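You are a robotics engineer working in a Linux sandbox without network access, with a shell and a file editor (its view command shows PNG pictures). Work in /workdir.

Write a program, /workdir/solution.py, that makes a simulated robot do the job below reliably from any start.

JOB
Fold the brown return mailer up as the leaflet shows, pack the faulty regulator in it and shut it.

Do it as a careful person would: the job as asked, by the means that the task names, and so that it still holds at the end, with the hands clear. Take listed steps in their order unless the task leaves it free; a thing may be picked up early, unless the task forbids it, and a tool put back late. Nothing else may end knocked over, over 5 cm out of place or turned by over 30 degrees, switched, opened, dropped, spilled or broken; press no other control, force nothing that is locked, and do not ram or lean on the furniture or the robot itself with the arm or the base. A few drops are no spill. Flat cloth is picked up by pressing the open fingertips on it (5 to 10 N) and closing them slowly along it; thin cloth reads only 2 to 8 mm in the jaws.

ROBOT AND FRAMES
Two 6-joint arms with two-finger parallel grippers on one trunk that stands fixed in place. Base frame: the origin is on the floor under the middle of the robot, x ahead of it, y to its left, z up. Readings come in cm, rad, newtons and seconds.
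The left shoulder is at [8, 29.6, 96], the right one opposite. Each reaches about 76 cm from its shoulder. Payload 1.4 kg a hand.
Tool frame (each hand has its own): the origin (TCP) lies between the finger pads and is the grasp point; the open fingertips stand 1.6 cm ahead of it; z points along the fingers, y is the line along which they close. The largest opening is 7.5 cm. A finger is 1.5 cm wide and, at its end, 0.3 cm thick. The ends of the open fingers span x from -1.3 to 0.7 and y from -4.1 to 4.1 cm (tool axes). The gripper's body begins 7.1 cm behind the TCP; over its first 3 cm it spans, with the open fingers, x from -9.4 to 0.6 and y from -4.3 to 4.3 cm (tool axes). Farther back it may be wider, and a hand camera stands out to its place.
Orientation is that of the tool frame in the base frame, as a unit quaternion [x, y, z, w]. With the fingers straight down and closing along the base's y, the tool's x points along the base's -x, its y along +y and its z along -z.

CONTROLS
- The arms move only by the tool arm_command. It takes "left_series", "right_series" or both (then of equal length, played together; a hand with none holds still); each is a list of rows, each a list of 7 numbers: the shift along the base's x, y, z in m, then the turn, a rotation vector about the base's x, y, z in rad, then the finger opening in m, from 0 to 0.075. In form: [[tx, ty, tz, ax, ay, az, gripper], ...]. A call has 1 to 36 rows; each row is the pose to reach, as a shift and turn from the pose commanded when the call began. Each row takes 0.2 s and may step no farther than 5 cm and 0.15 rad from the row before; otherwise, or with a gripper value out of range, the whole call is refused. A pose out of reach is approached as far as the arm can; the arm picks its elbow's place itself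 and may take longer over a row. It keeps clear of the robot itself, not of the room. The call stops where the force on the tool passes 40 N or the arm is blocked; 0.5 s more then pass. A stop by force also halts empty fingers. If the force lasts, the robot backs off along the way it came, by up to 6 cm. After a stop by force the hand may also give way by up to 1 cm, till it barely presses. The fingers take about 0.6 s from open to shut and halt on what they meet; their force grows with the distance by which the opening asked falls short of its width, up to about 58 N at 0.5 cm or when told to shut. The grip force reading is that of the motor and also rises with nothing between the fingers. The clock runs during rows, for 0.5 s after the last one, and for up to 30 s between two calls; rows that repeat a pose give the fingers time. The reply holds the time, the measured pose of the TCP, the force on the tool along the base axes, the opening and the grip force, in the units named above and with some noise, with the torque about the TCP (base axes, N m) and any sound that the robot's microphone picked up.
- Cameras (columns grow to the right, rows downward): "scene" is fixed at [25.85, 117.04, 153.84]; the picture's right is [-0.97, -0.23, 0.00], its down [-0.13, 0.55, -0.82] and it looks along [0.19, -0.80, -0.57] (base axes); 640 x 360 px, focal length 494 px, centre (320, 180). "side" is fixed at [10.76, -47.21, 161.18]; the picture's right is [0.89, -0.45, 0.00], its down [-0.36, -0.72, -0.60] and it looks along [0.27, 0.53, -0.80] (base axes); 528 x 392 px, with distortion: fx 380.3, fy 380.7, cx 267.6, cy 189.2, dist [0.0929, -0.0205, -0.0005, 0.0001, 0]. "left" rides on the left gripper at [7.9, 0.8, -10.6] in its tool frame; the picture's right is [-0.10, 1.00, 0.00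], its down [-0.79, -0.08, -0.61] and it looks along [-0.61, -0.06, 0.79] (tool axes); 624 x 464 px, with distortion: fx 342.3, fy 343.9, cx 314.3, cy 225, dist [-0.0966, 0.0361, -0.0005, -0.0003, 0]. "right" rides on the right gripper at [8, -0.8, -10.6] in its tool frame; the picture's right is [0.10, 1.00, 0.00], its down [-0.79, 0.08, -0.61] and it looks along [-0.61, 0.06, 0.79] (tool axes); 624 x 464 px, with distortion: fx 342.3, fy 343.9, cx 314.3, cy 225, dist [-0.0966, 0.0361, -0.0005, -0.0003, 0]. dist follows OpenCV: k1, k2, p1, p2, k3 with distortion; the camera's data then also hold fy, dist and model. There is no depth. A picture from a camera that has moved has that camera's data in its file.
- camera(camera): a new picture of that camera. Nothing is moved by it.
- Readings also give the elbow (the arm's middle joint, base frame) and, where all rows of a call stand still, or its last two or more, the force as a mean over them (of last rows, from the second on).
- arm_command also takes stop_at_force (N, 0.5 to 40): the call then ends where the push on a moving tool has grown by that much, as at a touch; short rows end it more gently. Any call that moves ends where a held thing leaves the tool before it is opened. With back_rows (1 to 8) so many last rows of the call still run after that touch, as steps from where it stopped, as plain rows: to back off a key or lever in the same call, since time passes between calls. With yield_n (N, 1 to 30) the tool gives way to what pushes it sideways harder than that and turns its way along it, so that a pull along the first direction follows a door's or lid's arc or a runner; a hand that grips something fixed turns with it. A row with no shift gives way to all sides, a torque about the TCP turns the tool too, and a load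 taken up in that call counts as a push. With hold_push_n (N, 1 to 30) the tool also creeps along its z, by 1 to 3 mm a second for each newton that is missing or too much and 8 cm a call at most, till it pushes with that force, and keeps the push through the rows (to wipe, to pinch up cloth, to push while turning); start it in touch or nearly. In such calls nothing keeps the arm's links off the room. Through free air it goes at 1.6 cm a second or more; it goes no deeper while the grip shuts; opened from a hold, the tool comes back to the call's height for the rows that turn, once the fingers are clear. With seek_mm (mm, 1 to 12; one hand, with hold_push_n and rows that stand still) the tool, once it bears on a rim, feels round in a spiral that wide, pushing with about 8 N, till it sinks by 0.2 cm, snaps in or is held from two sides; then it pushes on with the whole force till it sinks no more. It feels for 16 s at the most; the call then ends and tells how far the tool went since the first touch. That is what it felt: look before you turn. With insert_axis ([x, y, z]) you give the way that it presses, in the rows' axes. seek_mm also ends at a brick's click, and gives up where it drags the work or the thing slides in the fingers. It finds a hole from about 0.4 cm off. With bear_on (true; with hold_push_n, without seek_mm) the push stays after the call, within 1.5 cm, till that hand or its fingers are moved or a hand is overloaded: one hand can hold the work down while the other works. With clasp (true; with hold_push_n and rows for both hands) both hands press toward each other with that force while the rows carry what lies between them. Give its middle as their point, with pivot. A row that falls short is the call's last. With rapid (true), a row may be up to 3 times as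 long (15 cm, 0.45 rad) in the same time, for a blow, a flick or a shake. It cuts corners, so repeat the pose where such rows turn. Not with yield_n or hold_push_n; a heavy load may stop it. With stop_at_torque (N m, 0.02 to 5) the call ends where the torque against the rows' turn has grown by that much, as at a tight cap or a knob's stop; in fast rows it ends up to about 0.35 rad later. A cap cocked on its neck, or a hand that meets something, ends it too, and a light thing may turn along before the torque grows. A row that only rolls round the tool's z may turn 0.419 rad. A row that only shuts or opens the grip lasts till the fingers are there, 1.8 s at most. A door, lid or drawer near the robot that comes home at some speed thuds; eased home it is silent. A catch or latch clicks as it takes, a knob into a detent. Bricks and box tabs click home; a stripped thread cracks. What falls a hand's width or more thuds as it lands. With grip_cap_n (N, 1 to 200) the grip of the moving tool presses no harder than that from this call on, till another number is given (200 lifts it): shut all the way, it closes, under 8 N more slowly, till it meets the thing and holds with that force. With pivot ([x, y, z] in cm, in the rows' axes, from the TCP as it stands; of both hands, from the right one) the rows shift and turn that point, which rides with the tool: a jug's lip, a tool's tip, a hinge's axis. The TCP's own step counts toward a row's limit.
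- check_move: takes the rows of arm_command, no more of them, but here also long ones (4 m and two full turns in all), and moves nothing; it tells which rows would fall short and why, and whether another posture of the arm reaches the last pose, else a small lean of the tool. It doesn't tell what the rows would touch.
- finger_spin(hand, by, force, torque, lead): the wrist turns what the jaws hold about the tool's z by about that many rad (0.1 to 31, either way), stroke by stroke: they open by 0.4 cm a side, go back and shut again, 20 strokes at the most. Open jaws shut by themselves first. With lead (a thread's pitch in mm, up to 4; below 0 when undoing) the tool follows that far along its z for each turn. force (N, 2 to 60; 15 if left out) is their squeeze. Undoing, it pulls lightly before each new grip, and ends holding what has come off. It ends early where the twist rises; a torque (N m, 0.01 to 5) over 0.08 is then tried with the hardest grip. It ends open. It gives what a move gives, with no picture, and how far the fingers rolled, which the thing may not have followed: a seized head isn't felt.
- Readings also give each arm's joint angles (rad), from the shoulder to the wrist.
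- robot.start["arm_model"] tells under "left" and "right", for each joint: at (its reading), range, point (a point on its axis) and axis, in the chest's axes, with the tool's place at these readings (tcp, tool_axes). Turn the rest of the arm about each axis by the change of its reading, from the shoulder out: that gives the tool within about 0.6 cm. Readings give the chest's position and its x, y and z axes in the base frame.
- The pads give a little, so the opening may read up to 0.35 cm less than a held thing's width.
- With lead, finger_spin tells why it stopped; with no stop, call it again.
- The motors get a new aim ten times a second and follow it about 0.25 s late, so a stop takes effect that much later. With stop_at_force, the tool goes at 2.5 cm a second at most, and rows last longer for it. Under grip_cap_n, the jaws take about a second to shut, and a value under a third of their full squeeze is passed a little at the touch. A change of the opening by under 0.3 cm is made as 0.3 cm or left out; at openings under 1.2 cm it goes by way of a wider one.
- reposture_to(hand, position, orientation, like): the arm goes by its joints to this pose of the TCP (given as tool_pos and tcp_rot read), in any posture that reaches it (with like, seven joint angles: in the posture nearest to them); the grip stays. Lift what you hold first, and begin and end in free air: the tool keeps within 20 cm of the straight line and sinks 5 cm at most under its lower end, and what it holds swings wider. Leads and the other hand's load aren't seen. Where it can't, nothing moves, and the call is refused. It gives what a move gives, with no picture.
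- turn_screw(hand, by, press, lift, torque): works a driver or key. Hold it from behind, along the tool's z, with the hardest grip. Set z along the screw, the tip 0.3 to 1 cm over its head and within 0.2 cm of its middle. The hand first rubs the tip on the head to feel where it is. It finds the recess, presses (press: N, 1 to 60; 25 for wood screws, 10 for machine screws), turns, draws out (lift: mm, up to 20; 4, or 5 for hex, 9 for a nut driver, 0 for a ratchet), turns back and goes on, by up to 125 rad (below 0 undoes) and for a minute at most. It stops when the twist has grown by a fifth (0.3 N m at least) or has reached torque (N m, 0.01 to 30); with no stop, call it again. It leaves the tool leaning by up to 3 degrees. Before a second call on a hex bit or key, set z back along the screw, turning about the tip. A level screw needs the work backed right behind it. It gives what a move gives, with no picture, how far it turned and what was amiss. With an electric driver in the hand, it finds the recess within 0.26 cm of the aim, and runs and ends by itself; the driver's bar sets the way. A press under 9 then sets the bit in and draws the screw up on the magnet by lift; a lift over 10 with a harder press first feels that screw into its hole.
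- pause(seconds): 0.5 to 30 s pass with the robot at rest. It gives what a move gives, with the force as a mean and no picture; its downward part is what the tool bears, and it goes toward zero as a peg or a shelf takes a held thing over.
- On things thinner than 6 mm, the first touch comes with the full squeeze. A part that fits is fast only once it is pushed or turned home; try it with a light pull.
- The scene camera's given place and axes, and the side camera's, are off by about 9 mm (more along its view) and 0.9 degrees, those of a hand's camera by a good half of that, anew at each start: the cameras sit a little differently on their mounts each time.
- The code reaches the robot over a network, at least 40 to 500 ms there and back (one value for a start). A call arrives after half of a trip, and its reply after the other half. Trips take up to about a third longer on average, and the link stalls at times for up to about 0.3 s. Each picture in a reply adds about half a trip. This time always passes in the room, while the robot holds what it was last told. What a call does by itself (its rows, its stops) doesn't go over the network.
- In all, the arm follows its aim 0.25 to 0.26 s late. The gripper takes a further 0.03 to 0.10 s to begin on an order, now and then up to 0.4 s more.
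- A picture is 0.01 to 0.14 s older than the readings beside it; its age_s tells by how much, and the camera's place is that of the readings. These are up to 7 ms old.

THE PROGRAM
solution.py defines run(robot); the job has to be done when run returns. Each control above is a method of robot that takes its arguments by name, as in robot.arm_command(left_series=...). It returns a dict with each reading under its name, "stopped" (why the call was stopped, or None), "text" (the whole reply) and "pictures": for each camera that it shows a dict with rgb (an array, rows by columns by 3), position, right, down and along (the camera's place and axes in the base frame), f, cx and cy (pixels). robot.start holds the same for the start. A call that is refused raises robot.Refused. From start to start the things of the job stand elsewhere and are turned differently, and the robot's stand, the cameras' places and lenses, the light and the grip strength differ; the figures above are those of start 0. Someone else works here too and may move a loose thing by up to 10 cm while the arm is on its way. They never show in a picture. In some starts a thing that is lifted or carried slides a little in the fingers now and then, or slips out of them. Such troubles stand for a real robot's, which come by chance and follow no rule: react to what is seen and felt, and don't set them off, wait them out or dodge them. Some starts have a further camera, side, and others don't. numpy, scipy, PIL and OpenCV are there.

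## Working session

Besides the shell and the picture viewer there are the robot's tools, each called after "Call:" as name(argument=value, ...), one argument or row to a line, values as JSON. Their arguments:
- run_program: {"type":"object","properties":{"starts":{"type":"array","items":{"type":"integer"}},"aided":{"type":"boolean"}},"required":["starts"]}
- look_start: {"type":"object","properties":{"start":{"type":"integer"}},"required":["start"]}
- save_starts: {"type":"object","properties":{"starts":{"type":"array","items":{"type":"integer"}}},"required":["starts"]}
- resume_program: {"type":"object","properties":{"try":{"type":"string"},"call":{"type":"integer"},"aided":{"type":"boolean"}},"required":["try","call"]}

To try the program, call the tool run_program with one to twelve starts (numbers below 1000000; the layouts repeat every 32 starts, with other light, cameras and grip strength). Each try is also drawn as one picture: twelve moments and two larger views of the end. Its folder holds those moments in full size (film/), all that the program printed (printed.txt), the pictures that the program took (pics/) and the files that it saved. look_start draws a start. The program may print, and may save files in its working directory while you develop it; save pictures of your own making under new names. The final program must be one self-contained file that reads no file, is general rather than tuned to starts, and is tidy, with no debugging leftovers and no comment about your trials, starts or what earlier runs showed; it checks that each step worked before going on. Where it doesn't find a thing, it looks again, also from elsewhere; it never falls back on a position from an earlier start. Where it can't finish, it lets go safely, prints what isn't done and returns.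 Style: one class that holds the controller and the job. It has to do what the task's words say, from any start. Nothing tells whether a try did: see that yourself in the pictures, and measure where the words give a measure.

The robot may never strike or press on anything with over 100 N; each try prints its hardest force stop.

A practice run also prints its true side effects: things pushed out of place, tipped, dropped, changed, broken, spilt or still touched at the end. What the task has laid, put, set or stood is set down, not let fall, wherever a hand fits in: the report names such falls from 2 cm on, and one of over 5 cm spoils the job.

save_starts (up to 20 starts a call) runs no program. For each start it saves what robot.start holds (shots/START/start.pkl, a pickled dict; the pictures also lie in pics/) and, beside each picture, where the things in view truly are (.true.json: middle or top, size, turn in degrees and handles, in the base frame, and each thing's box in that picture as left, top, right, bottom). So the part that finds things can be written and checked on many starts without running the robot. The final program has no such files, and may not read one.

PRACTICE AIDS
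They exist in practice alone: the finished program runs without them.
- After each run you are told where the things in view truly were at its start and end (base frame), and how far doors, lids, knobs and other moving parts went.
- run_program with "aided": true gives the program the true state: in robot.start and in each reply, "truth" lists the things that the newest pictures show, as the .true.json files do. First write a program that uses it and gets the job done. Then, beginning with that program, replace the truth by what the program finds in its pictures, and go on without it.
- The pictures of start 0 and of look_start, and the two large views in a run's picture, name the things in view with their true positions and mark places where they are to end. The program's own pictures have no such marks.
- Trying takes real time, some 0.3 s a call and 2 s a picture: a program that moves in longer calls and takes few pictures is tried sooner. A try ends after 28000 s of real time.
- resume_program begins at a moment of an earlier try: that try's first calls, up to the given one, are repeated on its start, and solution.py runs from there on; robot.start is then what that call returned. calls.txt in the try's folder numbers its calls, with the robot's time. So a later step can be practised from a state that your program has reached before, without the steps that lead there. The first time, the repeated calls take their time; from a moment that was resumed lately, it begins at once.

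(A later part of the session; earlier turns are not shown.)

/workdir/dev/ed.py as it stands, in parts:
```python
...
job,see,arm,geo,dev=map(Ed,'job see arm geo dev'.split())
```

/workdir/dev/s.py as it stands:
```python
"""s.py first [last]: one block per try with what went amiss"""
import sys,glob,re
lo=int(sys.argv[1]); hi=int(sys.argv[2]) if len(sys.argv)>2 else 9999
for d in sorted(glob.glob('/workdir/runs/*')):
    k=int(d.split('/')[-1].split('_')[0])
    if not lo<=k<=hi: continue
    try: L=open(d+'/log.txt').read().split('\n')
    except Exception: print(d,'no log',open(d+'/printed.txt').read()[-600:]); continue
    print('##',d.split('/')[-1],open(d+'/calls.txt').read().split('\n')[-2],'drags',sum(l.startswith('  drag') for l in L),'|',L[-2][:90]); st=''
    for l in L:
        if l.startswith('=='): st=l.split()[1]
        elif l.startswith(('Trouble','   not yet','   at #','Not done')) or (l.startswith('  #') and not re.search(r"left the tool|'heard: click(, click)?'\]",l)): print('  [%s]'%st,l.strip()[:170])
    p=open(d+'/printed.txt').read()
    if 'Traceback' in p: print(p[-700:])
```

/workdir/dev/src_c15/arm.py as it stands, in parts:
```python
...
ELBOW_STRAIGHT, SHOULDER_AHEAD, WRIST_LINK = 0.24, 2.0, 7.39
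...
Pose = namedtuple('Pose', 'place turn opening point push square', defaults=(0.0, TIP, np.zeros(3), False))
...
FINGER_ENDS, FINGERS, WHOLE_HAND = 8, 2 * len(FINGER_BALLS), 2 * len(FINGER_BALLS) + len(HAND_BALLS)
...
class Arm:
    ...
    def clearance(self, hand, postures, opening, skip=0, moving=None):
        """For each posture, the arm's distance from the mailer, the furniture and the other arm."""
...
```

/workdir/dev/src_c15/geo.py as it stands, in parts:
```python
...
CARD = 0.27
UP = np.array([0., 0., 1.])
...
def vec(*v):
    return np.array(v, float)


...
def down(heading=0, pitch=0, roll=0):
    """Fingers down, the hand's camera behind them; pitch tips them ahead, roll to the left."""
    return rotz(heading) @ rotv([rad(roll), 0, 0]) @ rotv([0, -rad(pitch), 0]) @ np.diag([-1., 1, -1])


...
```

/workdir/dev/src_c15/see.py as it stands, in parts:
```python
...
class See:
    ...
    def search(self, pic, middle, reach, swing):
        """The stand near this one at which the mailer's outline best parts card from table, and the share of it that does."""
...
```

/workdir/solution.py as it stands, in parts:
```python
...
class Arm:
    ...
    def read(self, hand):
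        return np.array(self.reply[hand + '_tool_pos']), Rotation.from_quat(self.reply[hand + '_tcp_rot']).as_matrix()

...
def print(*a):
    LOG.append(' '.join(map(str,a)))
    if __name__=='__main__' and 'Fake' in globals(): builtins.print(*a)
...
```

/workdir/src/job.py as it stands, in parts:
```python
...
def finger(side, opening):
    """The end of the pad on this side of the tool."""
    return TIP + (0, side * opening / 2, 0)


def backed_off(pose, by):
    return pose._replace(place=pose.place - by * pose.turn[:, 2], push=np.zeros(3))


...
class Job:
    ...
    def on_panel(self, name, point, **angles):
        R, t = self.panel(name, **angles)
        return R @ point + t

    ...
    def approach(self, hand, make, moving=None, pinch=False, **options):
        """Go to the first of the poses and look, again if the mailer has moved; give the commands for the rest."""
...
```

```bash
cd /workdir && rm -rf dev/src_c16 && cp -r src dev/src_c16 && cat dev/final.py && python3 dev/final.py && wc solution.py && grep -n -i "DEV\b\|truth\|peek\|pickle\|open(\|print(\|start [0-9]\|run [0-9]" solution.py; python3 -m pyflakes solution.py 2>&1 | head; awk 'length>140' solution.py | wc -l; grep -c "^class" solution.py; grep -n "^class\|^def " solution.py
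```

```text
"""final.py: merge src into the tidy one-class solution.py"""
import re,ast
def parts(name,cls):
    s=''.join(l for l in open('/workdir/src/%s.py'%name) if not l.rstrip().endswith('# DEV'))
    return s.split('class %s:\n'%cls) if cls else (s,'')
geo,arm,see,job=parts('geo',None),parts('arm','Arm'),parts('see','See'),parts('job','Job')
def cut(body,name):
    m=re.search(r'    def %s\(.*\):\n((?:        .*\n)+)\n'%name,body); return m[1],body.replace(m[0],'')
(i1,armb),(i2,seeb)=cut(arm[1],'start_arms'),cut(see[1],'start_estimate')
def head(title): return '# ==== %s\n\n'%title
out='''"""Fold the return mailer, pack the faulty regulator in it and shut it. Lengths are in cm, forces in N.

A model of the blank's hinged panels is fitted to the edges in the hand cameras' pictures, together with what the arms misread.
Every move is planned in that model, and every fold is measured in it before the next one begins.
"""
'''+geo[0].rstrip()+'\n\n\n'+head('the arms')+arm[0].rstrip()+'\n\n\n'+head('the pictures')+see[0].rstrip()+'\n\n\n'+head('the job')+job[0].rstrip()+'''


class Packer:
    """The controller of both arms, the estimate of the mailer, and the job."""

    def __init__(self, robot):
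'''+i1+i2+'\n'+job[1].rstrip()+'\n\n'+armb.rstrip()+'\n\n    # ---- seeing\n\n'+seeb.rstrip()+'''


def run(robot):
    Packer(robot).do_job()
'''
out=out.replace("def other_hand(",head('geometry and the blank')+"def other_hand(")
t=ast.parse(out); open('/workdir/solution.py','w').write(out)
assert not re.search(r'DEV|MODEL|truth|peek|compare',out)
names={n.name for n in ast.walk(t) if isinstance(n,ast.FunctionDef)}|{n.id for s in t.body if isinstance(s,ast.Assign) for n in ast.walk(s) if isinstance(n,ast.Name) and isinstance(n.ctx,ast.Store)}
print(len(out.splitlines()),'lines; longest',max(map(len,out.splitlines())),'over 140:',sum(len(l)>140 for l in out.splitlines()),'unused:',[n for n in names if len(re.findall(r'\b%s\b'%n,out))<2])
1727 lines; longest 152 over 140: 7 unused: ['run', '__init__']
 1727 11823 94434 solution.py
378:            print('The regulator is packed and the mailer is shut.')
380:            print(f'Not done: {task}, and all that comes after it.')
402:                print(f'Trouble while {task}: {hitch}')
418:                    print(f'Trouble while withdrawing the {hand} hand: {hitch}')
python3.13: No module named pyflakes
7
2
23:def other_hand(hand):
27:def vec(*v):
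31:def unit(v):
36:def rotv(v):
40:def logr(R):
44:def rotz(degrees):
48:def wrap(degrees):
52:def down(heading=0, pitch=0, roll=0):
57:def build_panels():
92:def sides_of(corners):
100:def build_slabs():
109:def build_rim(step=0.4):
123:def build_chain():
143:def crease(name):
147:def panel_frames(x):
157:def carry(frames, panel, points, shift=True):
161:def cast(frames, origin, rays):
174:def distance_to_panels(frames, points, moving=None):
185:def project(pic, view, points):
199:def rays_of(pic, view, pixels):
205:def given_view(pic):
209:def build_inland():
220:def inland(points):
225:def stood(stands, points):
252:class Hitch(Exception):
265:def lattice(*axes):
269:def sample(image, pixels):
274:def find_fingertip(rgb, pixel, reach=36, zoom=4):
308:def finger(side, opening):
313:def backed_off(pose, by):
317:def shifted(pose, *by):
321:def change_of(begin, end):
326:class Packer:
1726:def run(robot):
```

```bash
cd /workdir && sed -n 1,22p solution.py; echo ...; sed -n 84,352p solution.py
```

```text
"""Fold the return mailer, pack the faulty regulator in it and shut it. Lengths are in cm, forces in N.

A model of the blank's hinged panels is fitted to the edges in the hand cameras' pictures, together with what the arms misread.
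Every move is planned in that model, and every fold is measured in it before the next one begins.
"""
import re
from collections import namedtuple

import cv2
import numpy as np
from scipy.sparse.csgraph import dijkstra
from scipy.spatial.transform import Rotation

HANDS = ('left', 'right')
TABLE = 74.0
CARD = 0.27
UP = np.array([0., 0., 1.])
rad, deg = np.radians, np.degrees


# ==== geometry and the blank

...
PANELS = build_panels()
PANEL = {p[0]: i for i, p in enumerate(PANELS)}
PARENT = [PANEL.get(p[1]) for p in PANELS]
PIVOT = np.array([(*p[2], 0) for p in PANELS], float)
AXIS = np.cross([(*p[3], 0) for p in PANELS], UP)
CORNERS = [np.array(p[4], float) for p in PANELS]


def sides_of(corners):
    """Start, end, outward normal and kind of each side of a convex polygon."""
    a = np.c_[corners[:, :2], np.zeros(len(corners))]
    b = np.roll(a, -1, 0)
    n = unit(np.cross(b - a, UP))
    return a, b, n * np.sign(((a - a.mean(0)) * n).sum(1))[:, None], corners[:, 2]


def build_slabs():
    """Each panel as the planes (normals, offsets) that bound it."""
    slabs = []
    for corners in CORNERS:
        a, _, n, _ = sides_of(corners)
        slabs.append((np.vstack([n, UP, -UP]), np.r_[(a * n).sum(1), CARD / 2, CARD / 2]))
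    return slabs


def build_rim(step=0.4):
    """Points along the cut edges and the creases: panel, place on the flat blank, outward normal, whether on a crease."""
    rim = []
    for i, corners in enumerate(CORNERS[1:], 1):
        for a, b, n, cut in zip(*sides_of(corners)):
            fold = np.abs(np.cross([a - PIVOT[i], b - PIVOT[i]], AXIS[i])).max() < 0.01
            count = int(np.linalg.norm(b - a) / step) * int(cut or fold)
            for t in (np.arange(count) + .5) / max(count, 1):
                p = a + t * (b - a) + 0.1 * fold * n
                if not (abs(p[0]) > 20.4 and 1.8 < abs(p[1]) < 4.1):
                    rim.append((i, p, n, fold))
    return [np.array(column) for column in zip(*rim)]


def build_chain():
    """chain[i, j]: crease j carries panel i."""
    chain = np.eye(len(PANELS))
    for i in range(1, len(PANELS)):
        chain[i] += chain[PARENT[i]]
    return chain[:, 1:]


SLABS, CHAIN = build_slabs(), build_chain()
RIM_PANEL, RIM_POINT, RIM_NORMAL, RIM_FOLD = build_rim()

# The estimate: the floor's place and turn, the creases, and for each arm its joints' offsets,
# their play in the present posture and the seat of its camera.
POSE, CREASES, STAND = slice(0, 6), slice(6, 22), [0, 1, 5]
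OFFSET = {'left': slice(22, 28), 'right': slice(40, 46)}
PLAY = {'left': slice(28, 34), 'right': slice(46, 52)}
MOUNT = {'left': slice(34, 40), 'right': slice(52, 58)}
STATES = 58


def crease(name):
    return 5 + PANEL[name]


def panel_frames(x):
    """Turn and shift of every panel from the flat blank to the base frame."""
    Rs, ts = [rotv([x[3], x[4], 0]) @ rotv([0, 0, x[5]])], [x[:3]]
    for i in range(1, len(PANELS)):
        R, up = rotv(AXIS[i] * x[5 + i]), PARENT[i]
        Rs.append(Rs[up] @ R)
        ts.append(Rs[up] @ (PIVOT[i] - R @ PIVOT[i]) + ts[up])
    return np.array(Rs), np.array(ts)


def carry(frames, panel, points, shift=True):
    return np.einsum('nij,nj->ni', frames[0][panel], points) + (frames[1][panel] if shift else 0)


def cast(frames, origin, rays):
    """For each ray and panel, the multiple of the ray at which it enters that panel."""
    hits = np.full((len(rays), len(PANELS)), np.inf)
    for i, (normals, offsets) in enumerate(SLABS):
        normals = normals @ frames[0][i].T
        along = rays @ normals.T
        at = (offsets - normals @ (origin - frames[1][i])) / np.where(np.abs(along) < 1e-9, 1e-9, along)
        enter = np.where(along < 0, at, 0).max(1)
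        hit = enter < np.where(along < 0, np.inf, at).min(1)
        hits[hit, i] = enter[hit]
    return hits


def distance_to_panels(frames, points, moving=None):
    """A lower bound of each point's distance from the nearest panel that the moving crease doesn't carry."""
    nearest = np.full(points.shape[:-1], np.inf)
    for (normals, offsets), R, t, creases in zip(SLABS, *frames, CHAIN):
        if moving == 'floor' or moving and creases[PANEL[moving] - 1]:
            continue
        beyond = np.maximum((points - t) @ (R @ normals.T) - offsets, 0)
        nearest = np.minimum(nearest, np.hypot(beyond[..., :-2].max(-1), beyond[..., -2:].max(-1)))
    return nearest


def project(pic, view, points):
    R, t = view
    local = (points - t) @ R
    z = np.maximum(local[..., 2], 1e-2)
    x, y = local[..., 0] / z, local[..., 1] / z
    if 'dist' in pic:
        k1, k2, p1, p2 = pic['dist'][:4]
        r2 = np.minimum(x * x + y * y, 2)
        f = 1 + k1 * r2 + k2 * r2 * r2
        xy = np.clip(x * y, -2, 2)
        x, y = x * f + 2 * p1 * xy + p2 * r2, y * f + 2 * p2 * xy + p1 * r2
    return np.stack([pic['f'] * x + pic['cx'], pic.get('fy', pic['f']) * y + pic['cy']], -1)


def rays_of(pic, view, pixels):
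    K = np.array([[pic['f'], 0, pic['cx']], [0, pic.get('fy', pic['f']), pic['cy']], [0, 0, 1]])
    flat = cv2.undistortPoints(np.asarray(pixels, float).reshape(-1, 1, 2), K, np.asarray(pic.get('dist', np.zeros(5)), float))
    return np.c_[flat[:, 0], np.ones(len(flat))] @ view[0].T


def given_view(pic):
    return Rotation.from_matrix(np.array([pic['right'], pic['down'], pic['along']]).T).as_matrix(), np.array(pic['position'], float)


def build_inland():
    """The flat blank as a map, four cells to the centimetre, of the distance from its outline."""
    chart = np.zeros((256, 256), np.uint8)
    for corners in CORNERS:
        cv2.fillConvexPoly(chart, np.round(corners[:, :2] * 4 + 128).astype(np.int32), 1)
    return cv2.distanceTransform(cv2.morphologyEx(chart, cv2.MORPH_CLOSE, np.ones((3, 3), np.uint8)), cv2.DIST_L2, 5) / 4


INLAND = build_inland()


def inland(points):
    cells = np.clip(np.round(points * 4).astype(int) + 128, 0, 255)
    return INLAND[cells[..., 1], cells[..., 0]]


def stood(stands, points):
    """Flat points as they lie for each stand (x, y, turn)."""
    place = (points @ (1, 1j)) * np.exp(1j * stands[..., 2, None]) + (stands[..., :2] @ (1, 1j))[..., None]
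    return np.stack([place.real, place.imag], -1)


# ==== the arms

STIFFNESS = np.array([250, 350, 250, 20, 22, 18.])
JOINTS = [0, 1, 3, 4, 5, 6]
ELBOW_STRAIGHT, SHOULDER_AHEAD, WRIST_LINK = 0.24, 2.0, 7.39
KNUCKLE = np.array([-4.4, 0, -16.64])
TIP = np.array([0.3, 0, 1.6])
MOUNTING_PLATE = np.array([[-12, -46, 77], [17, 46, 87]])
TILTS = np.array([(0, 0, 0)] + [rotz(way) @ (rad(tilt), 0, 0) for tilt in (4, 8, 12, 17, 22, 28) for way in range(0, 360, 30)])
PINCH_TILTS = rad([(x, y, z) for y in range(-28, 29, 4) for x, z in ((0, 0), (6, 0), (-6, 0), (0, 6), (0, -6))])
# Where a point of the tool is to be, the force that it is to give there, and whether the pads must keep their plane.
Pose = namedtuple('Pose', 'place turn opening point push square', defaults=(0.0, TIP, np.zeros(3), False))
# Balls that cover a finger (at no opening) and the rest of the hand: x, y, z in the tool frame and radius.
FINGER_BALLS = np.array([(-0.3, 0.15, 0.9, 0.7), (-0.8, 0.3, -0.7, 1.1), (-0.5, 0.6, -2.6, 1.2), (-2.9, 0.6, -2.6, 1.2),
                         (-0.7, 0.9, -5, 1.5), (-3.1, 0.9, -5, 1.5), (-5.5, 0.9, -5.2, 1.5), (-7.6, 0.9, -6, 1.2)])
HAND_BALLS = np.array([(x, y, -9, 2.3) for x in (-7.4, -4.4, -1.4) for y in (-2.3, 2.3)]
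                      + [(x, y, -7.9, 1) for x in (-8.6, -5.8, -3, -0.2) for y in (-3.7, 3.7)]
                      + [(-4.4, 0, -13, 3.3), (-4.4, 0, -17, 3.6), (1.5, 0, -12.5, 1), (4.5, 0, -12, 1), (8.3, 0, -11.3, 2.1)])
FINGER_ENDS, FINGERS, WHOLE_HAND = 8, 2 * len(FINGER_BALLS), 2 * len(FINGER_BALLS) + len(HAND_BALLS)


class Hitch(Exception):
    """A step did not go as planned."""


# ==== the pictures

PLAY_SIZE = rad(np.array([.15, .15, .15, .4, .5, .5]))
CAMERA, SIGHT = np.array([8, 0, -10.6]), unit([-0.35, 0, 0.94])
EDGE_PLACES = np.arange(16, 44, 0.5)
LABEL_HEIGHT = TABLE + 3.1
FINGER_CORNER = np.array([[0.7, -3.87, 1.4], [0.7, 3.87, 1.4]])


def lattice(*axes):
    return np.stack(np.meshgrid(*axes, indexing='ij'), -1).reshape(-1, len(axes))


def sample(image, pixels):
    """The image at these pixels (rows by columns by 2), 0 outside it."""
    return cv2.remap(image, *np.moveaxis(pixels.astype(np.float32), -1, 0), cv2.INTER_LINEAR)


def find_fingertip(rgb, pixel, reach=36, zoom=4):
    """The topmost point of the dark finger near this pixel, if the ground behind it is bright."""
    u, v = np.round(pixel).astype(int)
    patch = rgb[v - reach:v + reach + 10, u - reach:u + reach, 0].astype(np.float32)
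    patch = cv2.resize(patch, None, fx=zoom, fy=zoom, interpolation=cv2.INTER_CUBIC)
    ground, finger = np.median(patch[:reach * zoom // 2]), np.percentile(patch[-10 * zoom:], 15)
    if ground < finger * 1.6 + 15:
        return None
    mask = (patch < (ground + finger) / 2).astype(np.uint8)
    mask = cv2.morphologyEx(mask, cv2.MORPH_OPEN, cv2.getStructuringElement(cv2.MORPH_ELLIPSE, (15, 15)))
    count, labels, stats, _ = cv2.connectedComponentsWithStats(mask)
    if count < 2:
        return None
    ys, xs = np.nonzero(labels == 1 + stats[1:, 4].argmax())
    if ys.min() < 2:
        return None
    return np.array([xs[ys < ys.min() + 3 * zoom].mean() + .5, ys.min()]) / zoom - .5 + (u - reach, v - reach)


# ==== the job

SIDE = {'L': -1, 'R': 1}
WORKER = {'L': 'left', 'R': 'right'}
ATTEMPTS = 4
# Corners of the two shut fingertips.
BLADE = np.array([(-1.5, -0.45, 0.3), (-1.5, 0.45, 0.3), (0.6, -0.45, 0.3), (0.6, 0.45, 0.3), (0.6, 0, 1.6), (-0.8, 0, 1.6)])
OUTLINE = RIM_POINT[~RIM_FOLD][::3, :2]
STAND_SCALE = np.array([1, 1, 15.])
TRAY_HALF, CLEAR_DEPTH = np.array([8, 6.5]), 41
# Swing, pitch, roll and distance of the views that tell how an arm misreads itself.
CALIBRATION_VIEWS = ((0, 10, 0, 36), (35, 15, 15, 26), (-35, 20, -20, 24), (0, 35, 0, 24))
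SEARCH_PLACES = ((48, -20), (48, 0), (48, 24), (56, -34), (38, -34), (48, 42), (60, 10))


def finger(side, opening):
    """The end of the pad on this side of the tool."""
    return TIP + (0, side * opening / 2, 0)


def backed_off(pose, by):
    return pose._replace(place=pose.place - by * pose.turn[:, 2], push=np.zeros(3))


def shifted(pose, *by):
    return pose._replace(place=pose.place + by)


def change_of(begin, end):
    """From one stand (x, y, turn) to another, turning the shorter way."""
    return np.r_[end[:2] - begin[:2], rad(wrap(deg(end[2] - begin[2])))]


class Packer:
    """The controller of both arms, the estimate of the mailer, and the job."""

    def __init__(self, robot):
        self.robot, self.reply = robot, robot.start
        self.troubles = Hitch, robot.Refused, ValueError, np.linalg.LinAlgError, cv2.error
        chest = np.array(self.reply['chest position'])
        self.arm = {}
        for hand, model in self.reply['arm_model'].items():
            self.arm[hand] = dict(at=np.array(model['at'])[JOINTS], range=np.array(model['range'])[JOINTS],
                                  point=np.array(model['point'])[JOINTS] + chest, axis=unit(np.array(model['axis'])[JOINTS]),
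                                  tcp=np.array(model['tcp']) + chest,
                                  turn=Rotation.from_matrix(np.array(model['tool_axes']).T).as_matrix())
        self.aim = {hand: self.read(hand) for hand in HANDS}
        self.opening = {hand: self.reply[hand + '_width'] for hand in HANDS}
        self.obstacles, self.adrift, self.random = {'mounting plate': MOUNTING_PLATE}, set(HANDS), np.random.default_rng(0)
        self.holder, self.clicks, self.attempt = None, 0, 0
        self.x = np.zeros(STATES)
        spread = np.full(STATES, rad(0.1))
        self.x[2], spread[:3] = TABLE + CARD / 2, 0.05
        for hand in HANDS:
            spread[OFFSET[hand]], spread[PLAY[hand]] = rad(np.array([.6, .6, .8, 2, 2, 2])), PLAY_SIZE
            spread[MOUNT[hand]] = [.3, .3, .3, .008, .008, .008]
        self.P, self.before = np.diag(spread ** 2), self.x.copy()
        self.seen_from = {hand: self.joints(hand) for hand in HANDS}
        self.edge, self.edge_votes, self.tints = 22.0, np.zeros(len(EDGE_PLACES)), {}
        self.tray, self.regulator, self.fixed = None, None, []
```

```bash
cd /workdir && awk 'length>140{print NR": "$0}' solution.py; python3 - <<'E'
import ast,re,builtins
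s=open('/workdir/solution.py').read(); t=ast.parse(s)
used={n.attr for n in ast.walk(t) if isinstance(n,ast.Attribute) and isinstance(n.value,ast.Name) and n.value.id=='self' and isinstance(n.ctx,ast.Load)}
made={n.attr for n in ast.walk(t) if isinstance(n,ast.Attribute) and isinstance(n.value,ast.Name) and n.value.id=='self' and isinstance(n.ctx,ast.Store)}
meth={n.name for c in t.body if isinstance(c,ast.ClassDef) for n in c.body if isinstance(n,ast.FunctionDef)}
print('undefined attrs',used-made-meth,'unused attrs',made-used)
init={n.attr for c in t.body if isinstance(c,ast.ClassDef) for f in c.body if getattr(f,'name','')=='__init__' for n in ast.walk(f) if isinstance(n,ast.Attribute) and isinstance(n.ctx,ast.Store)}
print('not in init',made-init)
import symtable
def walk(tb):
    for sym in tb.get_symbols():
        if sym.is_global() and sym.is_referenced() and sym.get_name() not in G and not hasattr(builtins,sym.get_name()): print('undefined',sym.get_name(),tb.get_name())
        if tb.get_type()=='function' and sym.is_local() and sym.is_assigned() and not sym.is_referenced() and sym.get_name()!='_' and not any(sym.get_name() in [x.get_name() for x in c.get_symbols()] for c in tb.get_children()): print('unused local',sym.get_name(),tb.get_name())
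        if tb.get_type()=='function' and sym.is_parameter() and not sym.is_referenced() and sym.get_name() not in('self','.0') and not any(sym.get_name() in [x.get_name() for x in c.get_symbols()] for c in tb.get_children()): print('unused param',sym.get_name(),tb.get_name())
    for c in tb.get_children(): walk(c)
top=symtable.symtable(s,'s','exec'); G={x.get_name() for x in top.get_symbols() if x.is_assigned() or x.is_imported() or x.is_namespace()}
walk(top)
E
sed -n 136,255p src/job.py
```

```text
694:         above, *way = self.approach(hand, lambda: [backed_off(touch, 8), backed_off(touch, 1), touch, touch, touch._replace(push=-force * UP)])
792:             way += [Pose(low.place + (pinch.place - low.place) * k, low.turn, 6.5 * (1 - k), finger(-1, 6.5 * (1 - k))) for k in np.linspace(0.2, 1, 5)]
922:                              np.interp(a, [0, 30], [1.5, 0.3]), np.interp(a, [20, 60], [4, 3])) for a in np.linspace(np.clip(rest, 12, 85), 90, 15)]
979:             gaps = [self.clearance(hand, *where).min() for where in ((q[2:], 6.5, FINGER_ENDS), (q, 6.5, WHOLE_HAND), (q[:2], 7.5, FINGERS))]
1136:             front, closing = self.on_panel('tuck', (x, np.interp(lid, [40, 57], [25.7, 25.1]), -CARD / 2), lid=lid, tuck=tuck), -s * turn[:, 1]
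1141:             return Pose(self.on_panel('lid', (x, 19.6, -CARD / 2), lid=a), down(90 + s * 90, 20, -s * lean), 5.0, finger(-s, 5.0), -force * UP)
1203:         q = np.stack([mirror * np.arctan2(ahead[..., 1], ahead[..., 0]), lift, crook + ELBOW_STRAIGHT, pitch - lift - crook - ELBOW_STRAIGHT,
undefined attrs set() unused attrs set()
not in init set()
unused local s build_panels
unused local t build_panels
unused local x placed
unused local y placed
unused local frame placed
unused local score survey
unused local x find_mailer
unused local edge poses
unused local knuckle inverse
unused local push plan
unused local p0 go
unused local R0 go
unused local row go
unused param across edge_rows
unused param pic likeliest
unused local out look_from_afar
unused local count find_label
    # ---- finding things

    def survey(self):
        pics = [self.develop(camera, pic) for camera, pic in self.reply['pictures'].items()] if self.attempt == 0 else []
        if pics:
            stand, score = max((self.search(pic, vec(46, 15, 0), 20, 180) for pic in pics), key=lambda found: found[1])
            print('  start', stand * (1, 1, 57.3), score)  # DEV
            self.expect(STAND, stand, (4, 4, rad(8)))
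            for pic in pics:
                self.note_table_edge(pic)
        self.find_mailer()
        self.calibrate(CALIBRATION_VIEWS[:3])
        self.find_regulator()
        self.tray = self.regulator
        corners = stood(self.tray, TRAY_HALF * lattice([-1, 1], [-1, 1]))
        self.obstacles['tray'] = vec(*corners.min(0), TABLE), vec(*corners.max(0), TABLE + 1.4)
        self.obstacles['back of the table'] = vec(self.edge + CLEAR_DEPTH + 3, -60, TABLE), vec(150, 60, TABLE + 26)
        self.park('right')

    def find_mailer(self, **creases):
        """Look for the mailer, first where it was and then all over the table; these creases may or may not have been folded."""
        cases = [{name: deg(x[crease(name)]) for name in creases} for x in (self.x, self.before) if creases] + [creases]
        for place in [self.at(0, 4, 0)[:2], *SEARCH_PLACES]:
            for hand in HANDS[::1 if place[1] > 0 else -1]:
                try:
                    pic = self.look_from_afar(hand, vec(*place, TABLE + 2), 38)
                except Hitch:
                    continue
                found = any(self.update(pic, guesses, *around) for around in ((14, 40), (24, 180)) for guesses in cases)
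                self.compare(hand, cases[0])  # DEV
                self.park(hand)
                if found:
                    return
        raise Hitch('the mailer is not to be seen')

    def calibrate(self, views):
        for hand in HANDS:
            for swing, pitch, roll, distance in views:
                try:
                    pic = self.look_from_afar(hand, self.at(0, 3, 0), distance, swing, pitch, roll)
                except Hitch:
                    continue
                self.seat_camera(hand, pic)
                if self.update(pic, {}, 12, 24, touched=False):
                    self.note_table_edge(pic)
                self.compare(hand, {})  # DEV
            self.park(hand)

    def find_regulator(self):
        """Look for the regulator, first where it was and then all over the table, and again from close above."""
        for place in ([] if self.regulator is None else [self.regulator[:2]]) + list(SEARCH_PLACES):
            hand = 'right' if place[1] < 30 else 'left'
            try:
                pic = self.look_from_afar(hand, vec(*place, TABLE + 2), 36)
                self.note_table_edge(pic)
                found = self.find_label(pic)
                if found is not None:
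                    found = self.find_label(self.look_from_afar(hand, vec(*found[:2], LABEL_HEIGHT), 22, pitch=-8))
            except Hitch:
                continue
            if found is not None:
                self.regulator = found
                self.obstacles['regulator'] = vec(*found[:2] - 4, TABLE), vec(*found[:2] + 4, TABLE + 3.8)
                self.compare_regulator()  # DEV
                return
        raise Hitch('the regulator is not to be seen')

    def overview(self, hand, target=(0, 2, 5), **guesses):
        found = self.update(self.look_from_afar(hand, self.at(*target), 32), guesses, 6, 16)
        self.compare(hand, guesses)  # DEV
        if not found:
            raise Hitch('the mailer is not as expected')

    def take_stock(self, *names):
        """Find how these creases stand, whatever has become of them."""
        hand, middle = WORKER.get(names[0][-1], 'left'), CORNERS[PANEL[names[0]]].mean(0) * (1, 1, 0)
        pic = self.look_from_afar(hand, self.at(*self.on_panel(names[0], middle)), 32)
        self.update(pic, {}, 6, 16)
        guesses = self.likeliest(pic, names)
        found = self.update(pic, guesses, 6, 16)
        self.compare(hand, guesses)  # DEV
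        if not found:
            raise Hitch('the mailer is not as expected')

    # ---- common moves

    def approach(self, hand, make, moving=None, pinch=False, **options):
        """Go to the first of the poses and look, again if the mailer has moved; give the commands for the rest."""
        for _ in range(3):
            stand = self.x[STAND]
            self.travel(hand, self.plan(hand, self.placed(make()), moving, pinch)[0], **options)
            self.look(hand)
            if self.off(stand) < 1.5:
                return self.plan(hand, self.placed(make()), moving, pinch)[1:]
            self.loosen(STAND, vec(1.5, 1.5, rad(4)))
        raise Hitch('the mailer keeps moving')

    def park(self, hand):
        place, heading = (vec(30, 48, 96), 30) if hand == 'left' else (vec(30, -42, 97), -15)
        if np.linalg.norm(self.read(hand)[0] - place) > 4:
            self.travel(hand, (place, down(heading, 15), None))

    def lift_off(self, hand, by=7):
        """Take a pressing hand off the card, opening it so that nothing clings to the fingertips."""
        (p, R), opening = self.read(hand), max(self.opening[hand], 2)
        self.move(hand, (p + 0.3 * UP, R, None), *[(p + 1.6 * UP, R, opening)] * 3, (p + 1.6 * UP - by * R[:, 2], R, opening), step=1.5)

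    def release(self, hand):
        """Open the fingers a little and draw them back, if they are at the work."""
        (p, R), width = self.read(hand), self.reply[hand + '_width']
        if self.clearance(hand, self.joints(hand)[None], width)[0] < 2:
            opening = min(max(width + 1.5, 3.2), 7.5)
            self.move(hand, (p, R, None), *[(p, R, opening)] * 3, (p - 8 * R[:, 2], R, opening), step=2, grip_cap_n=200)
        if hand == self.holder:
            self.holder = None
            self.look(hand, front=90 if any(map(self.locked, SIDE)) else 62)

    # ---- where the work is done

    def room(self, stands, points):
```

```bash
cd /workdir && sed -n '186,197p;287,293p' src/see.py; grep -n "count" src/see.py | cut -c1-170; grep -n -A1 "q = np.stack(\[mirror" src/arm.py; grep -n -B3 -A3 "gaps = \[self.clearance" src/job.py; grep -n -B3 -A10 "front, closing = self.on_panel" src/job.py; grep -n -B2 -A2 "above, \*way = self.approach" src/job.py
```

```text
    def edge_rows(self, pic, view, J_view, frames, x, panel, local, across):
        """The edges' pixels, and how far each state moves them across."""
        point = carry(frames, panel, local)
        pixel = project(pic, view, point)
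        slope = np.stack([((project(pic, view, point + e * 1e-3) - pixel) * across).sum(1) for e in np.eye(3)], 1) * 1e3
        J = -np.c_[slope, np.cross(point - view[1], slope)] @ J_view
        J[:, POSE] = np.c_[slope, np.cross(point - x[:3], slope)]
        every = np.arange(1, len(PANELS))
        axes, pivots = carry(frames, every, AXIS[1:], False), carry(frames, every, PIVOT[1:])
        J[:, CREASES] = CHAIN[panel] * (np.cross(axes, point[:, None] - pivots) * slope[:, None]).sum(2)
        return pixel, J

    def likeliest(self, pic, names):
        """The angles of these creases, anywhere from flat to upright, that explain the picture best."""
        cases = lattice(*[np.linspace(0, 90, count) for count in ([19], [10, 7], [10, 4, 5])[len(names) - 1]])
        changes = np.abs(cases - deg(self.x[[crease(name) for name in names]])).mean(1)
        scores = [self.support(pic, self.x, names, angles) for angles in cases] - changes / 20
        return dict(zip(names, cases[scores.argmax()]))

27:    count, labels, stats, _ = cv2.connectedComponentsWithStats(mask)
28:    if count < 2:
154:        count = len(RIM_PANEL)
155:        panel, fold, face = np.tile(RIM_PANEL, 2), np.tile(RIM_FOLD, 2), np.repeat([1., -1.], count)
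289:        cases = lattice(*[np.linspace(0, 90, count) for count in ([19], [10, 7], [10, 4, 5])[len(names) - 1]])
379:        count, labels, stats, _ = cv2.connectedComponentsWithStats(mask)
77:        q = np.stack([mirror * np.arctan2(ahead[..., 1], ahead[..., 0]), lift, crook + ELBOW_STRAIGHT, pitch - lift - crook - ELBOW_STRAIGHT,
78-                      sway, -mirror * np.arctan2((R[..., 1] * across).sum(-1), (R[..., 0] * across).sum(-1))], -1) - self.x[OFFSET[hand]]
677-            take, put = grips(*choice)
678-            poses = [take, backed_off(take, 8), *self.placed([put, shifted(put, 0, -1, 6.5)])]
679-            q, margin = self.inverse(hand, np.array([p.place - p.turn @ TIP for p in poses]), np.array([p.turn for p in poses]))
680:            gaps = [self.clearance(hand, *where).min() for where in ((q[2:], 6.5, FINGER_ENDS), (q, 6.5, WHOLE_HAND), (q[:2], 7.5, FINGERS))]
681-            reach = np.interp(margin.min(), [-1, 0.14, 0.3], [-2.3, 0, 0.02])
682-            return reach + np.minimum(gaps, (1, 3, 3)) @ (0.15, 0.06, 0.06) - 0.004 * choice[2]
683-        return grips(*max(lattice([0, 180], [-25, -12, 0, 12, 25], [0, 10, 20], [20, 30, 40]), key=rating))
840-        def pose(lid, tuck, slack=0.0, force=0.0):
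841-            turn = down(90 + s * 90, 20, -s * np.clip(lid + tuck / 2 - 86, 0, 38))
842-            R, t = self.panel('lid', lid=lid)
843:            front, closing = self.on_panel('tuck', (x, np.interp(lid, [40, 57], [25.7, 25.1]), -CARD / 2), lid=lid, tuck=tuck), -s * turn[:, 1]
844-            opening = min(((R @ (x, 21.92, -CARD / 2) + t - front) @ R[:, 2]) / (closing @ R[:, 2]) + slack, 7.5)
845-            return Pose(front, turn, opening, finger(s, opening), -force * UP)
846-
847-        def on_lid(a, lean, force):
848-            return Pose(self.on_panel('lid', (x, 19.6, -CARD / 2), lid=a), down(90 + s * 90, 20, -s * lean), 5.0, finger(-s, 5.0), -force * UP)
849-
850-        def poses():
851-            lid, tuck, guided = self.angle('lid'), self.angle('tuck'), 124 + 3 * self.attempt
852-            way = [pose(lid, tuck, 1.5)]
853-            way += [pose(np.interp(k, [0, 9, 16], [lid, max(lid, 24), 57]), np.interp(k, [0, 3, 9, 14], [tuck, 92, 120, guided]),
383-    def pin_floor(self, hand, place, turn, force=18):
384-        touch = Pose(vec(*place, CARD), turn, push=-4 * UP)
385:        above, *way = self.approach(hand, lambda: [backed_off(touch, 8), backed_off(touch, 1), touch, touch, touch._replace(push=-force * UP)])
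386-        self.move(hand, above, step=2)
387-        self.move(hand, *way, step=0.6)
```

```bash
cd /workdir && cat > /tmp/e.py <<'E'
exec(open('/workdir/dev/ed.py').read())
job("""        above, *way = self.approach(hand, lambda: [backed_off(touch, 8), backed_off(touch, 1), touch, touch, touch._replace(push=-force * UP)])
""","""        poses = [backed_off(touch, 8), backed_off(touch, 1), touch, touch, touch._replace(push=-force * UP)]
        above, *way = self.approach(hand, lambda: poses)
""")
job("""6.5 * (1 - k), finger(-1, 6.5 * (1 - k))) for k in np.linspace(0.2, 1, 5)]
""","""6.5 * (1 - k), finger(-1, 6.5 * (1 - k)))
                    for k in np.linspace(0.2, 1, 5)]
""")
job("""np.interp(a, [20, 60], [4, 3])) for a in np.linspace(np.clip(rest, 12, 85), 90, 15)]
""","""np.interp(a, [20, 60], [4, 3]))
                        for a in np.linspace(np.clip(rest, 12, 85), 90, 15)]
""")
job("""            gaps = [self.clearance(hand, *where).min() for where in ((q[2:], 6.5, FINGER_ENDS), (q, 6.5, WHOLE_HAND), (q[:2], 7.5, FINGERS))]
""","""            gaps = [self.clearance(hand, *where).min()
                    for where in ((q[2:], 6.5, FINGER_ENDS), (q, 6.5, WHOLE_HAND), (q[:2], 7.5, FINGERS))]
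""")
job("""            front, closing = self.on_panel('tuck', (x, np.interp(lid, [40, 57], [25.7, 25.1]), -CARD / 2), lid=lid, tuck=tuck), -s * turn[:, 1]
""","""            front = self.on_panel('tuck', (x, np.interp(lid, [40, 57], [25.7, 25.1]), -CARD / 2), lid=lid, tuck=tuck)
            closing = -s * turn[:, 1]
""")
job("""            return Pose(self.on_panel('lid', (x, 19.6, -CARD / 2), lid=a), down(90 + s * 90, 20, -s * lean), 5.0, finger(-s, 5.0), -force * UP)
""","""            place = self.on_panel('lid', (x, 19.6, -CARD / 2), lid=a)
            return Pose(place, down(90 + s * 90, 20, -s * lean), 5.0, finger(-s, 5.0), -force * UP)
""")
job("""            stand, score = max((self.search(pic, vec(46, 15, 0), 20, 180) for pic in pics), key=lambda found: found[1])
            print('  start', stand * (1, 1, 57.3), score)  # DEV
""","""            stand, _ = max((self.search(pic, vec(46, 15, 0), 20, 180) for pic in pics), key=lambda found: found[1])
            print('  start', stand * (1, 1, 57.3), _)  # DEV
""")
arm("""lift, crook + ELBOW_STRAIGHT, pitch - lift - crook - ELBOW_STRAIGHT,
                      sway, -mirror""","""lift, crook + ELBOW_STRAIGHT,
                      pitch - lift - crook - ELBOW_STRAIGHT, sway,
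                      -mirror""")
E
python3 /tmp/e.py; sed -n 311,420p src/see.py
```

```text
        good = share > (0.42 if wrong < 40 + 0.2 * right else 0.53) and right >= least and wrong < 80 + right
        self.x, self.P = before
        return share * good, x, np.linalg.inv(information)

    def update(self, pic, guesses, reach=0, swing=0, touched=True):
        """Take in a hand's picture, first searching so far around; the guesses are for creases that have just been worked."""
        self.moved_on(pic['camera'])
        if touched:
            self.loosen(STAND, vec(0.3, 0.3, rad(1)))
            self.unsettle(1)
        for name in self.fixed:
            self.expect(crease(name), rad(90), rad(1))
        for name, guess in guesses.items():
            self.expect(crease(name), rad(guess), rad(20))
        share, x, P = (0, None, None) if reach else self.track(pic, guesses, self.x[STAND])
        if share < 0.62:
            stand, score = self.search(pic, self.x[STAND], reach or 12, swing or 32)
            self.found = stand * (1, 1, 57.3), score  # DEV
            if score > (0.3 if swing > 90 else 0.1):
                seen = self.seen, self.surprise  # DEV
                other = self.track(pic, guesses, stand, 150)
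                if other[0] <= share + 0.08: self.seen, self.surprise = seen if share else (self.seen, self.surprise)  # DEV
                if other[0] > share + 0.08:
                    share, x, P = other
        if share:
            self.x, self.P = x, P
        return share > 0

    def picture(self, camera):
        """A picture is older than the readings beside it, so the arm comes to rest first."""
        self.wait(0.6)
        self.call('camera', camera=camera)
        return self.develop(camera, self.reply['pictures'][camera])

    def look(self, hand, **guesses):
        found = self.update(self.picture(hand), guesses)
        self.compare(hand, guesses)  # DEV
        if not found:
            raise Hitch('the mailer is not as expected')

    def look_from_afar(self, hand, target, distance=34, swing=0, pitch=8, roll=0):
        """Point a hand's camera at a place, as nearly from this side and distance as the arm can."""
        out = target[:2] - self.arm[hand]['point'][0, :2]
        changes = lattice([0, -20, 20, -40, 40], np.arange(0, 50, 7), [0, -15, 15], [0, -5, 5, 10])
        views = changes[np.argsort(np.linalg.norm(changes / (2, 1, 1, 0.4), axis=1))] + (swing, pitch, roll, distance)
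        R = np.array([down(deg(np.arctan2(out[1], out[0])) + view[0], *view[1:3]) for view in views])
        p = target - R @ CAMERA - views[:, 3:] * (R @ SIGHT)
        q, margin = self.inverse(hand, p, R)
        usable = np.flatnonzero((margin > 0.2) & (self.clearance(hand, q, 7.5) > 3))
        if not len(usable):
            raise Hitch('no place to look from')
        self.travel(hand, (*self.aim_for(hand, p[usable[0]], R[usable[0]], np.zeros(3), np.zeros(3)), 7.5))
        return self.picture(hand)

    def note_table_edge(self, pic):
        """Count for each x of EDGE_PLACES along how much of it the picture shows table ahead and something else behind."""
        spots = lattice(EDGE_PLACES, np.arange(-36, 56), [TABLE]).reshape(len(EDGE_PLACES), -1, 3)
        table = np.clip((0.25 - pic['brown']) / 0.1, -1, 1) * (1 - pic['hidden'])
        ahead, behind = (sample(table, project(pic, self.view(pic)[0], spots + (shift, 0, 0))) for shift in (1, -1))
        clear = inland((spots[..., :2] - self.x[:2]) @ rotv(self.x[5] * UP)[:2, :2]) == 0
        self.edge_votes += (np.maximum(np.minimum(ahead, -behind), 0) * clear).sum(1)
        if self.tray is None and self.edge_votes.max() > 5:
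            self.edge = EDGE_PLACES[np.convolve(self.edge_votes, [1, 2, 3, 2, 1], 'same').argmax()]

    def find_label(self, pic):
        """The regulator's middle and the way of its axis, by the red label on its top; None if that doesn't show."""
        red, green, blue = np.moveaxis(np.log(cv2.GaussianBlur(pic['rgb'].astype(np.float32), (0, 0), 1) + 6), -1, 0)
        mask = cv2.morphologyEx((red + blue - 2 * green > 0.25).astype(np.uint8), cv2.MORPH_CLOSE, np.ones((5, 5), np.uint8))
        count, labels, stats, _ = cv2.connectedComponentsWithStats(mask)
        view = self.view(pic)[0]
        for i in 1 + np.argsort(-stats[1:, 4])[:8]:
            rays = rays_of(pic, view, np.argwhere(labels == i)[:, ::-1])
            spots = view[1][:2] + rays[:, :2] * (LABEL_HEIGHT - view[1][2]) / np.minimum(rays[:, 2:], -1e-3)
            middle, (variances, axes) = spots.mean(0), np.linalg.eigh(np.cov(spots.T, bias=True))
            width, length = np.sqrt(12 * np.maximum(variances, 0))
            self.label = width, length  # DEV
            if self.edge < middle[0] < self.edge + 48 and abs(middle[1]) < 55 and 0.7 < width < 2 and 1.5 < length < 3.2:
                return np.r_[middle, np.arctan2(axes[1, 1], axes[0, 1])]
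        return None
```

```bash
cd /workdir && grep -n "count, labels, stats" src/see.py && cat dev/final.py | head -80
```

```text
27:    count, labels, stats, _ = cv2.connectedComponentsWithStats(mask)
379:        count, labels, stats, _ = cv2.connectedComponentsWithStats(mask)
"""final.py: merge src into the tidy one-class solution.py"""
import re,ast
def parts(name,cls):
    s=''.join(l for l in open('/workdir/src/%s.py'%name) if not l.rstrip().endswith('# DEV'))
    return s.split('class %s:\n'%cls) if cls else (s,'')
geo,arm,see,job=parts('geo',None),parts('arm','Arm'),parts('see','See'),parts('job','Job')
def cut(body,name):
    m=re.search(r'    def %s\(.*\):\n((?:        .*\n)+)\n'%name,body); return m[1],body.replace(m[0],'')
(i1,armb),(i2,seeb)=cut(arm[1],'start_arms'),cut(see[1],'start_estimate')
def head(title): return '# ==== %s\n\n'%title
out='''"""Fold the return mailer, pack the faulty regulator in it and shut it. Lengths are in cm, forces in N.

A model of the blank's hinged panels is fitted to the edges in the hand cameras' pictures, together with what the arms misread.
Every move is planned in that model, and every fold is measured in it before the next one begins.
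"""
'''+geo[0].rstrip()+'\n\n\n'+head('the arms')+arm[0].rstrip()+'\n\n\n'+head('the pictures')+see[0].rstrip()+'\n\n\n'+head('the job')+job[0].rstrip()+'''


class Packer:
    """The controller of both arms, the estimate of the mailer, and the job."""

    def __init__(self, robot):
'''+i1+i2+'\n'+job[1].rstrip()+'\n\n'+armb.rstrip()+'\n\n    # ---- seeing\n\n'+seeb.rstrip()+'''


def run(robot):
    Packer(robot).do_job()
'''
out=out.replace("def other_hand(",head('geometry and the blank')+"def other_hand(")
t=ast.parse(out); open('/workdir/solution.py','w').write(out)
assert not re.search(r'DEV|MODEL|truth|peek|compare',out)
names={n.name for n in ast.walk(t) if isinstance(n,ast.FunctionDef)}|{n.id for s in t.body if isinstance(s,ast.Assign) for n in ast.walk(s) if isinstance(n,ast.Name) and isinstance(n.ctx,ast.Store)}
print(len(out.splitlines()),'lines; longest',max(map(len,out.splitlines())),'over 140:',sum(len(l)>140 for l in out.splitlines()),'unused:',[n for n in names if len(re.findall(r'\b%s\b'%n,out))<2])
```

```bash
cd /workdir && sed -n 20,36p src/see.py; echo ...; sed -n 372,395p src/see.py
```

```text
    patch = rgb[v - reach:v + reach + 10, u - reach:u + reach, 0].astype(np.float32)
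    patch = cv2.resize(patch, None, fx=zoom, fy=zoom, interpolation=cv2.INTER_CUBIC)
    ground, finger = np.median(patch[:reach * zoom // 2]), np.percentile(patch[-10 * zoom:], 15)
    if ground < finger * 1.6 + 15:
        return None
    mask = (patch < (ground + finger) / 2).astype(np.uint8)
    mask = cv2.morphologyEx(mask, cv2.MORPH_OPEN, cv2.getStructuringElement(cv2.MORPH_ELLIPSE, (15, 15)))
    count, labels, stats, _ = cv2.connectedComponentsWithStats(mask)
    if count < 2:
        return None
    ys, xs = np.nonzero(labels == 1 + stats[1:, 4].argmax())
    if ys.min() < 2:
        return None
    return np.array([xs[ys < ys.min() + 3 * zoom].mean() + .5, ys.min()]) / zoom - .5 + (u - reach, v - reach)


class See:
...
        if self.tray is None and self.edge_votes.max() > 5:
            self.edge = EDGE_PLACES[np.convolve(self.edge_votes, [1, 2, 3, 2, 1], 'same').argmax()]

    def find_label(self, pic):
        """The regulator's middle and the way of its axis, by the red label on its top; None if that doesn't show."""
        red, green, blue = np.moveaxis(np.log(cv2.GaussianBlur(pic['rgb'].astype(np.float32), (0, 0), 1) + 6), -1, 0)
        mask = cv2.morphologyEx((red + blue - 2 * green > 0.25).astype(np.uint8), cv2.MORPH_CLOSE, np.ones((5, 5), np.uint8))
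        count, labels, stats, _ = cv2.connectedComponentsWithStats(mask)
        view = self.view(pic)[0]
        for i in 1 + np.argsort(-stats[1:, 4])[:8]:
            rays = rays_of(pic, view, np.argwhere(labels == i)[:, ::-1])
            spots = view[1][:2] + rays[:, :2] * (LABEL_HEIGHT - view[1][2]) / np.minimum(rays[:, 2:], -1e-3)
            middle, (variances, axes) = spots.mean(0), np.linalg.eigh(np.cov(spots.T, bias=True))
            width, length = np.sqrt(12 * np.maximum(variances, 0))
            self.label = width, length  # DEV
            if self.edge < middle[0] < self.edge + 48 and abs(middle[1]) < 55 and 0.7 < width < 2 and 1.5 < length < 3.2:
                return np.r_[middle, np.arctan2(axes[1, 1], axes[0, 1])]
        return None
```

```bash
cd /workdir && sed -i '379s/count, labels/_, labels/' src/see.py && python3 dev/final.py && cp solution.py dev/final_120.py && rm -rf dev/src_c17 && cp -r src dev/src_c17 && python3 -c "import ast;ast.parse(open('solution.py').read())" && wc solution.py
```

```text
1734 lines; longest 140 over 140: 0 unused: ['run', '__init__']
 1734 11830 94572 solution.py
```

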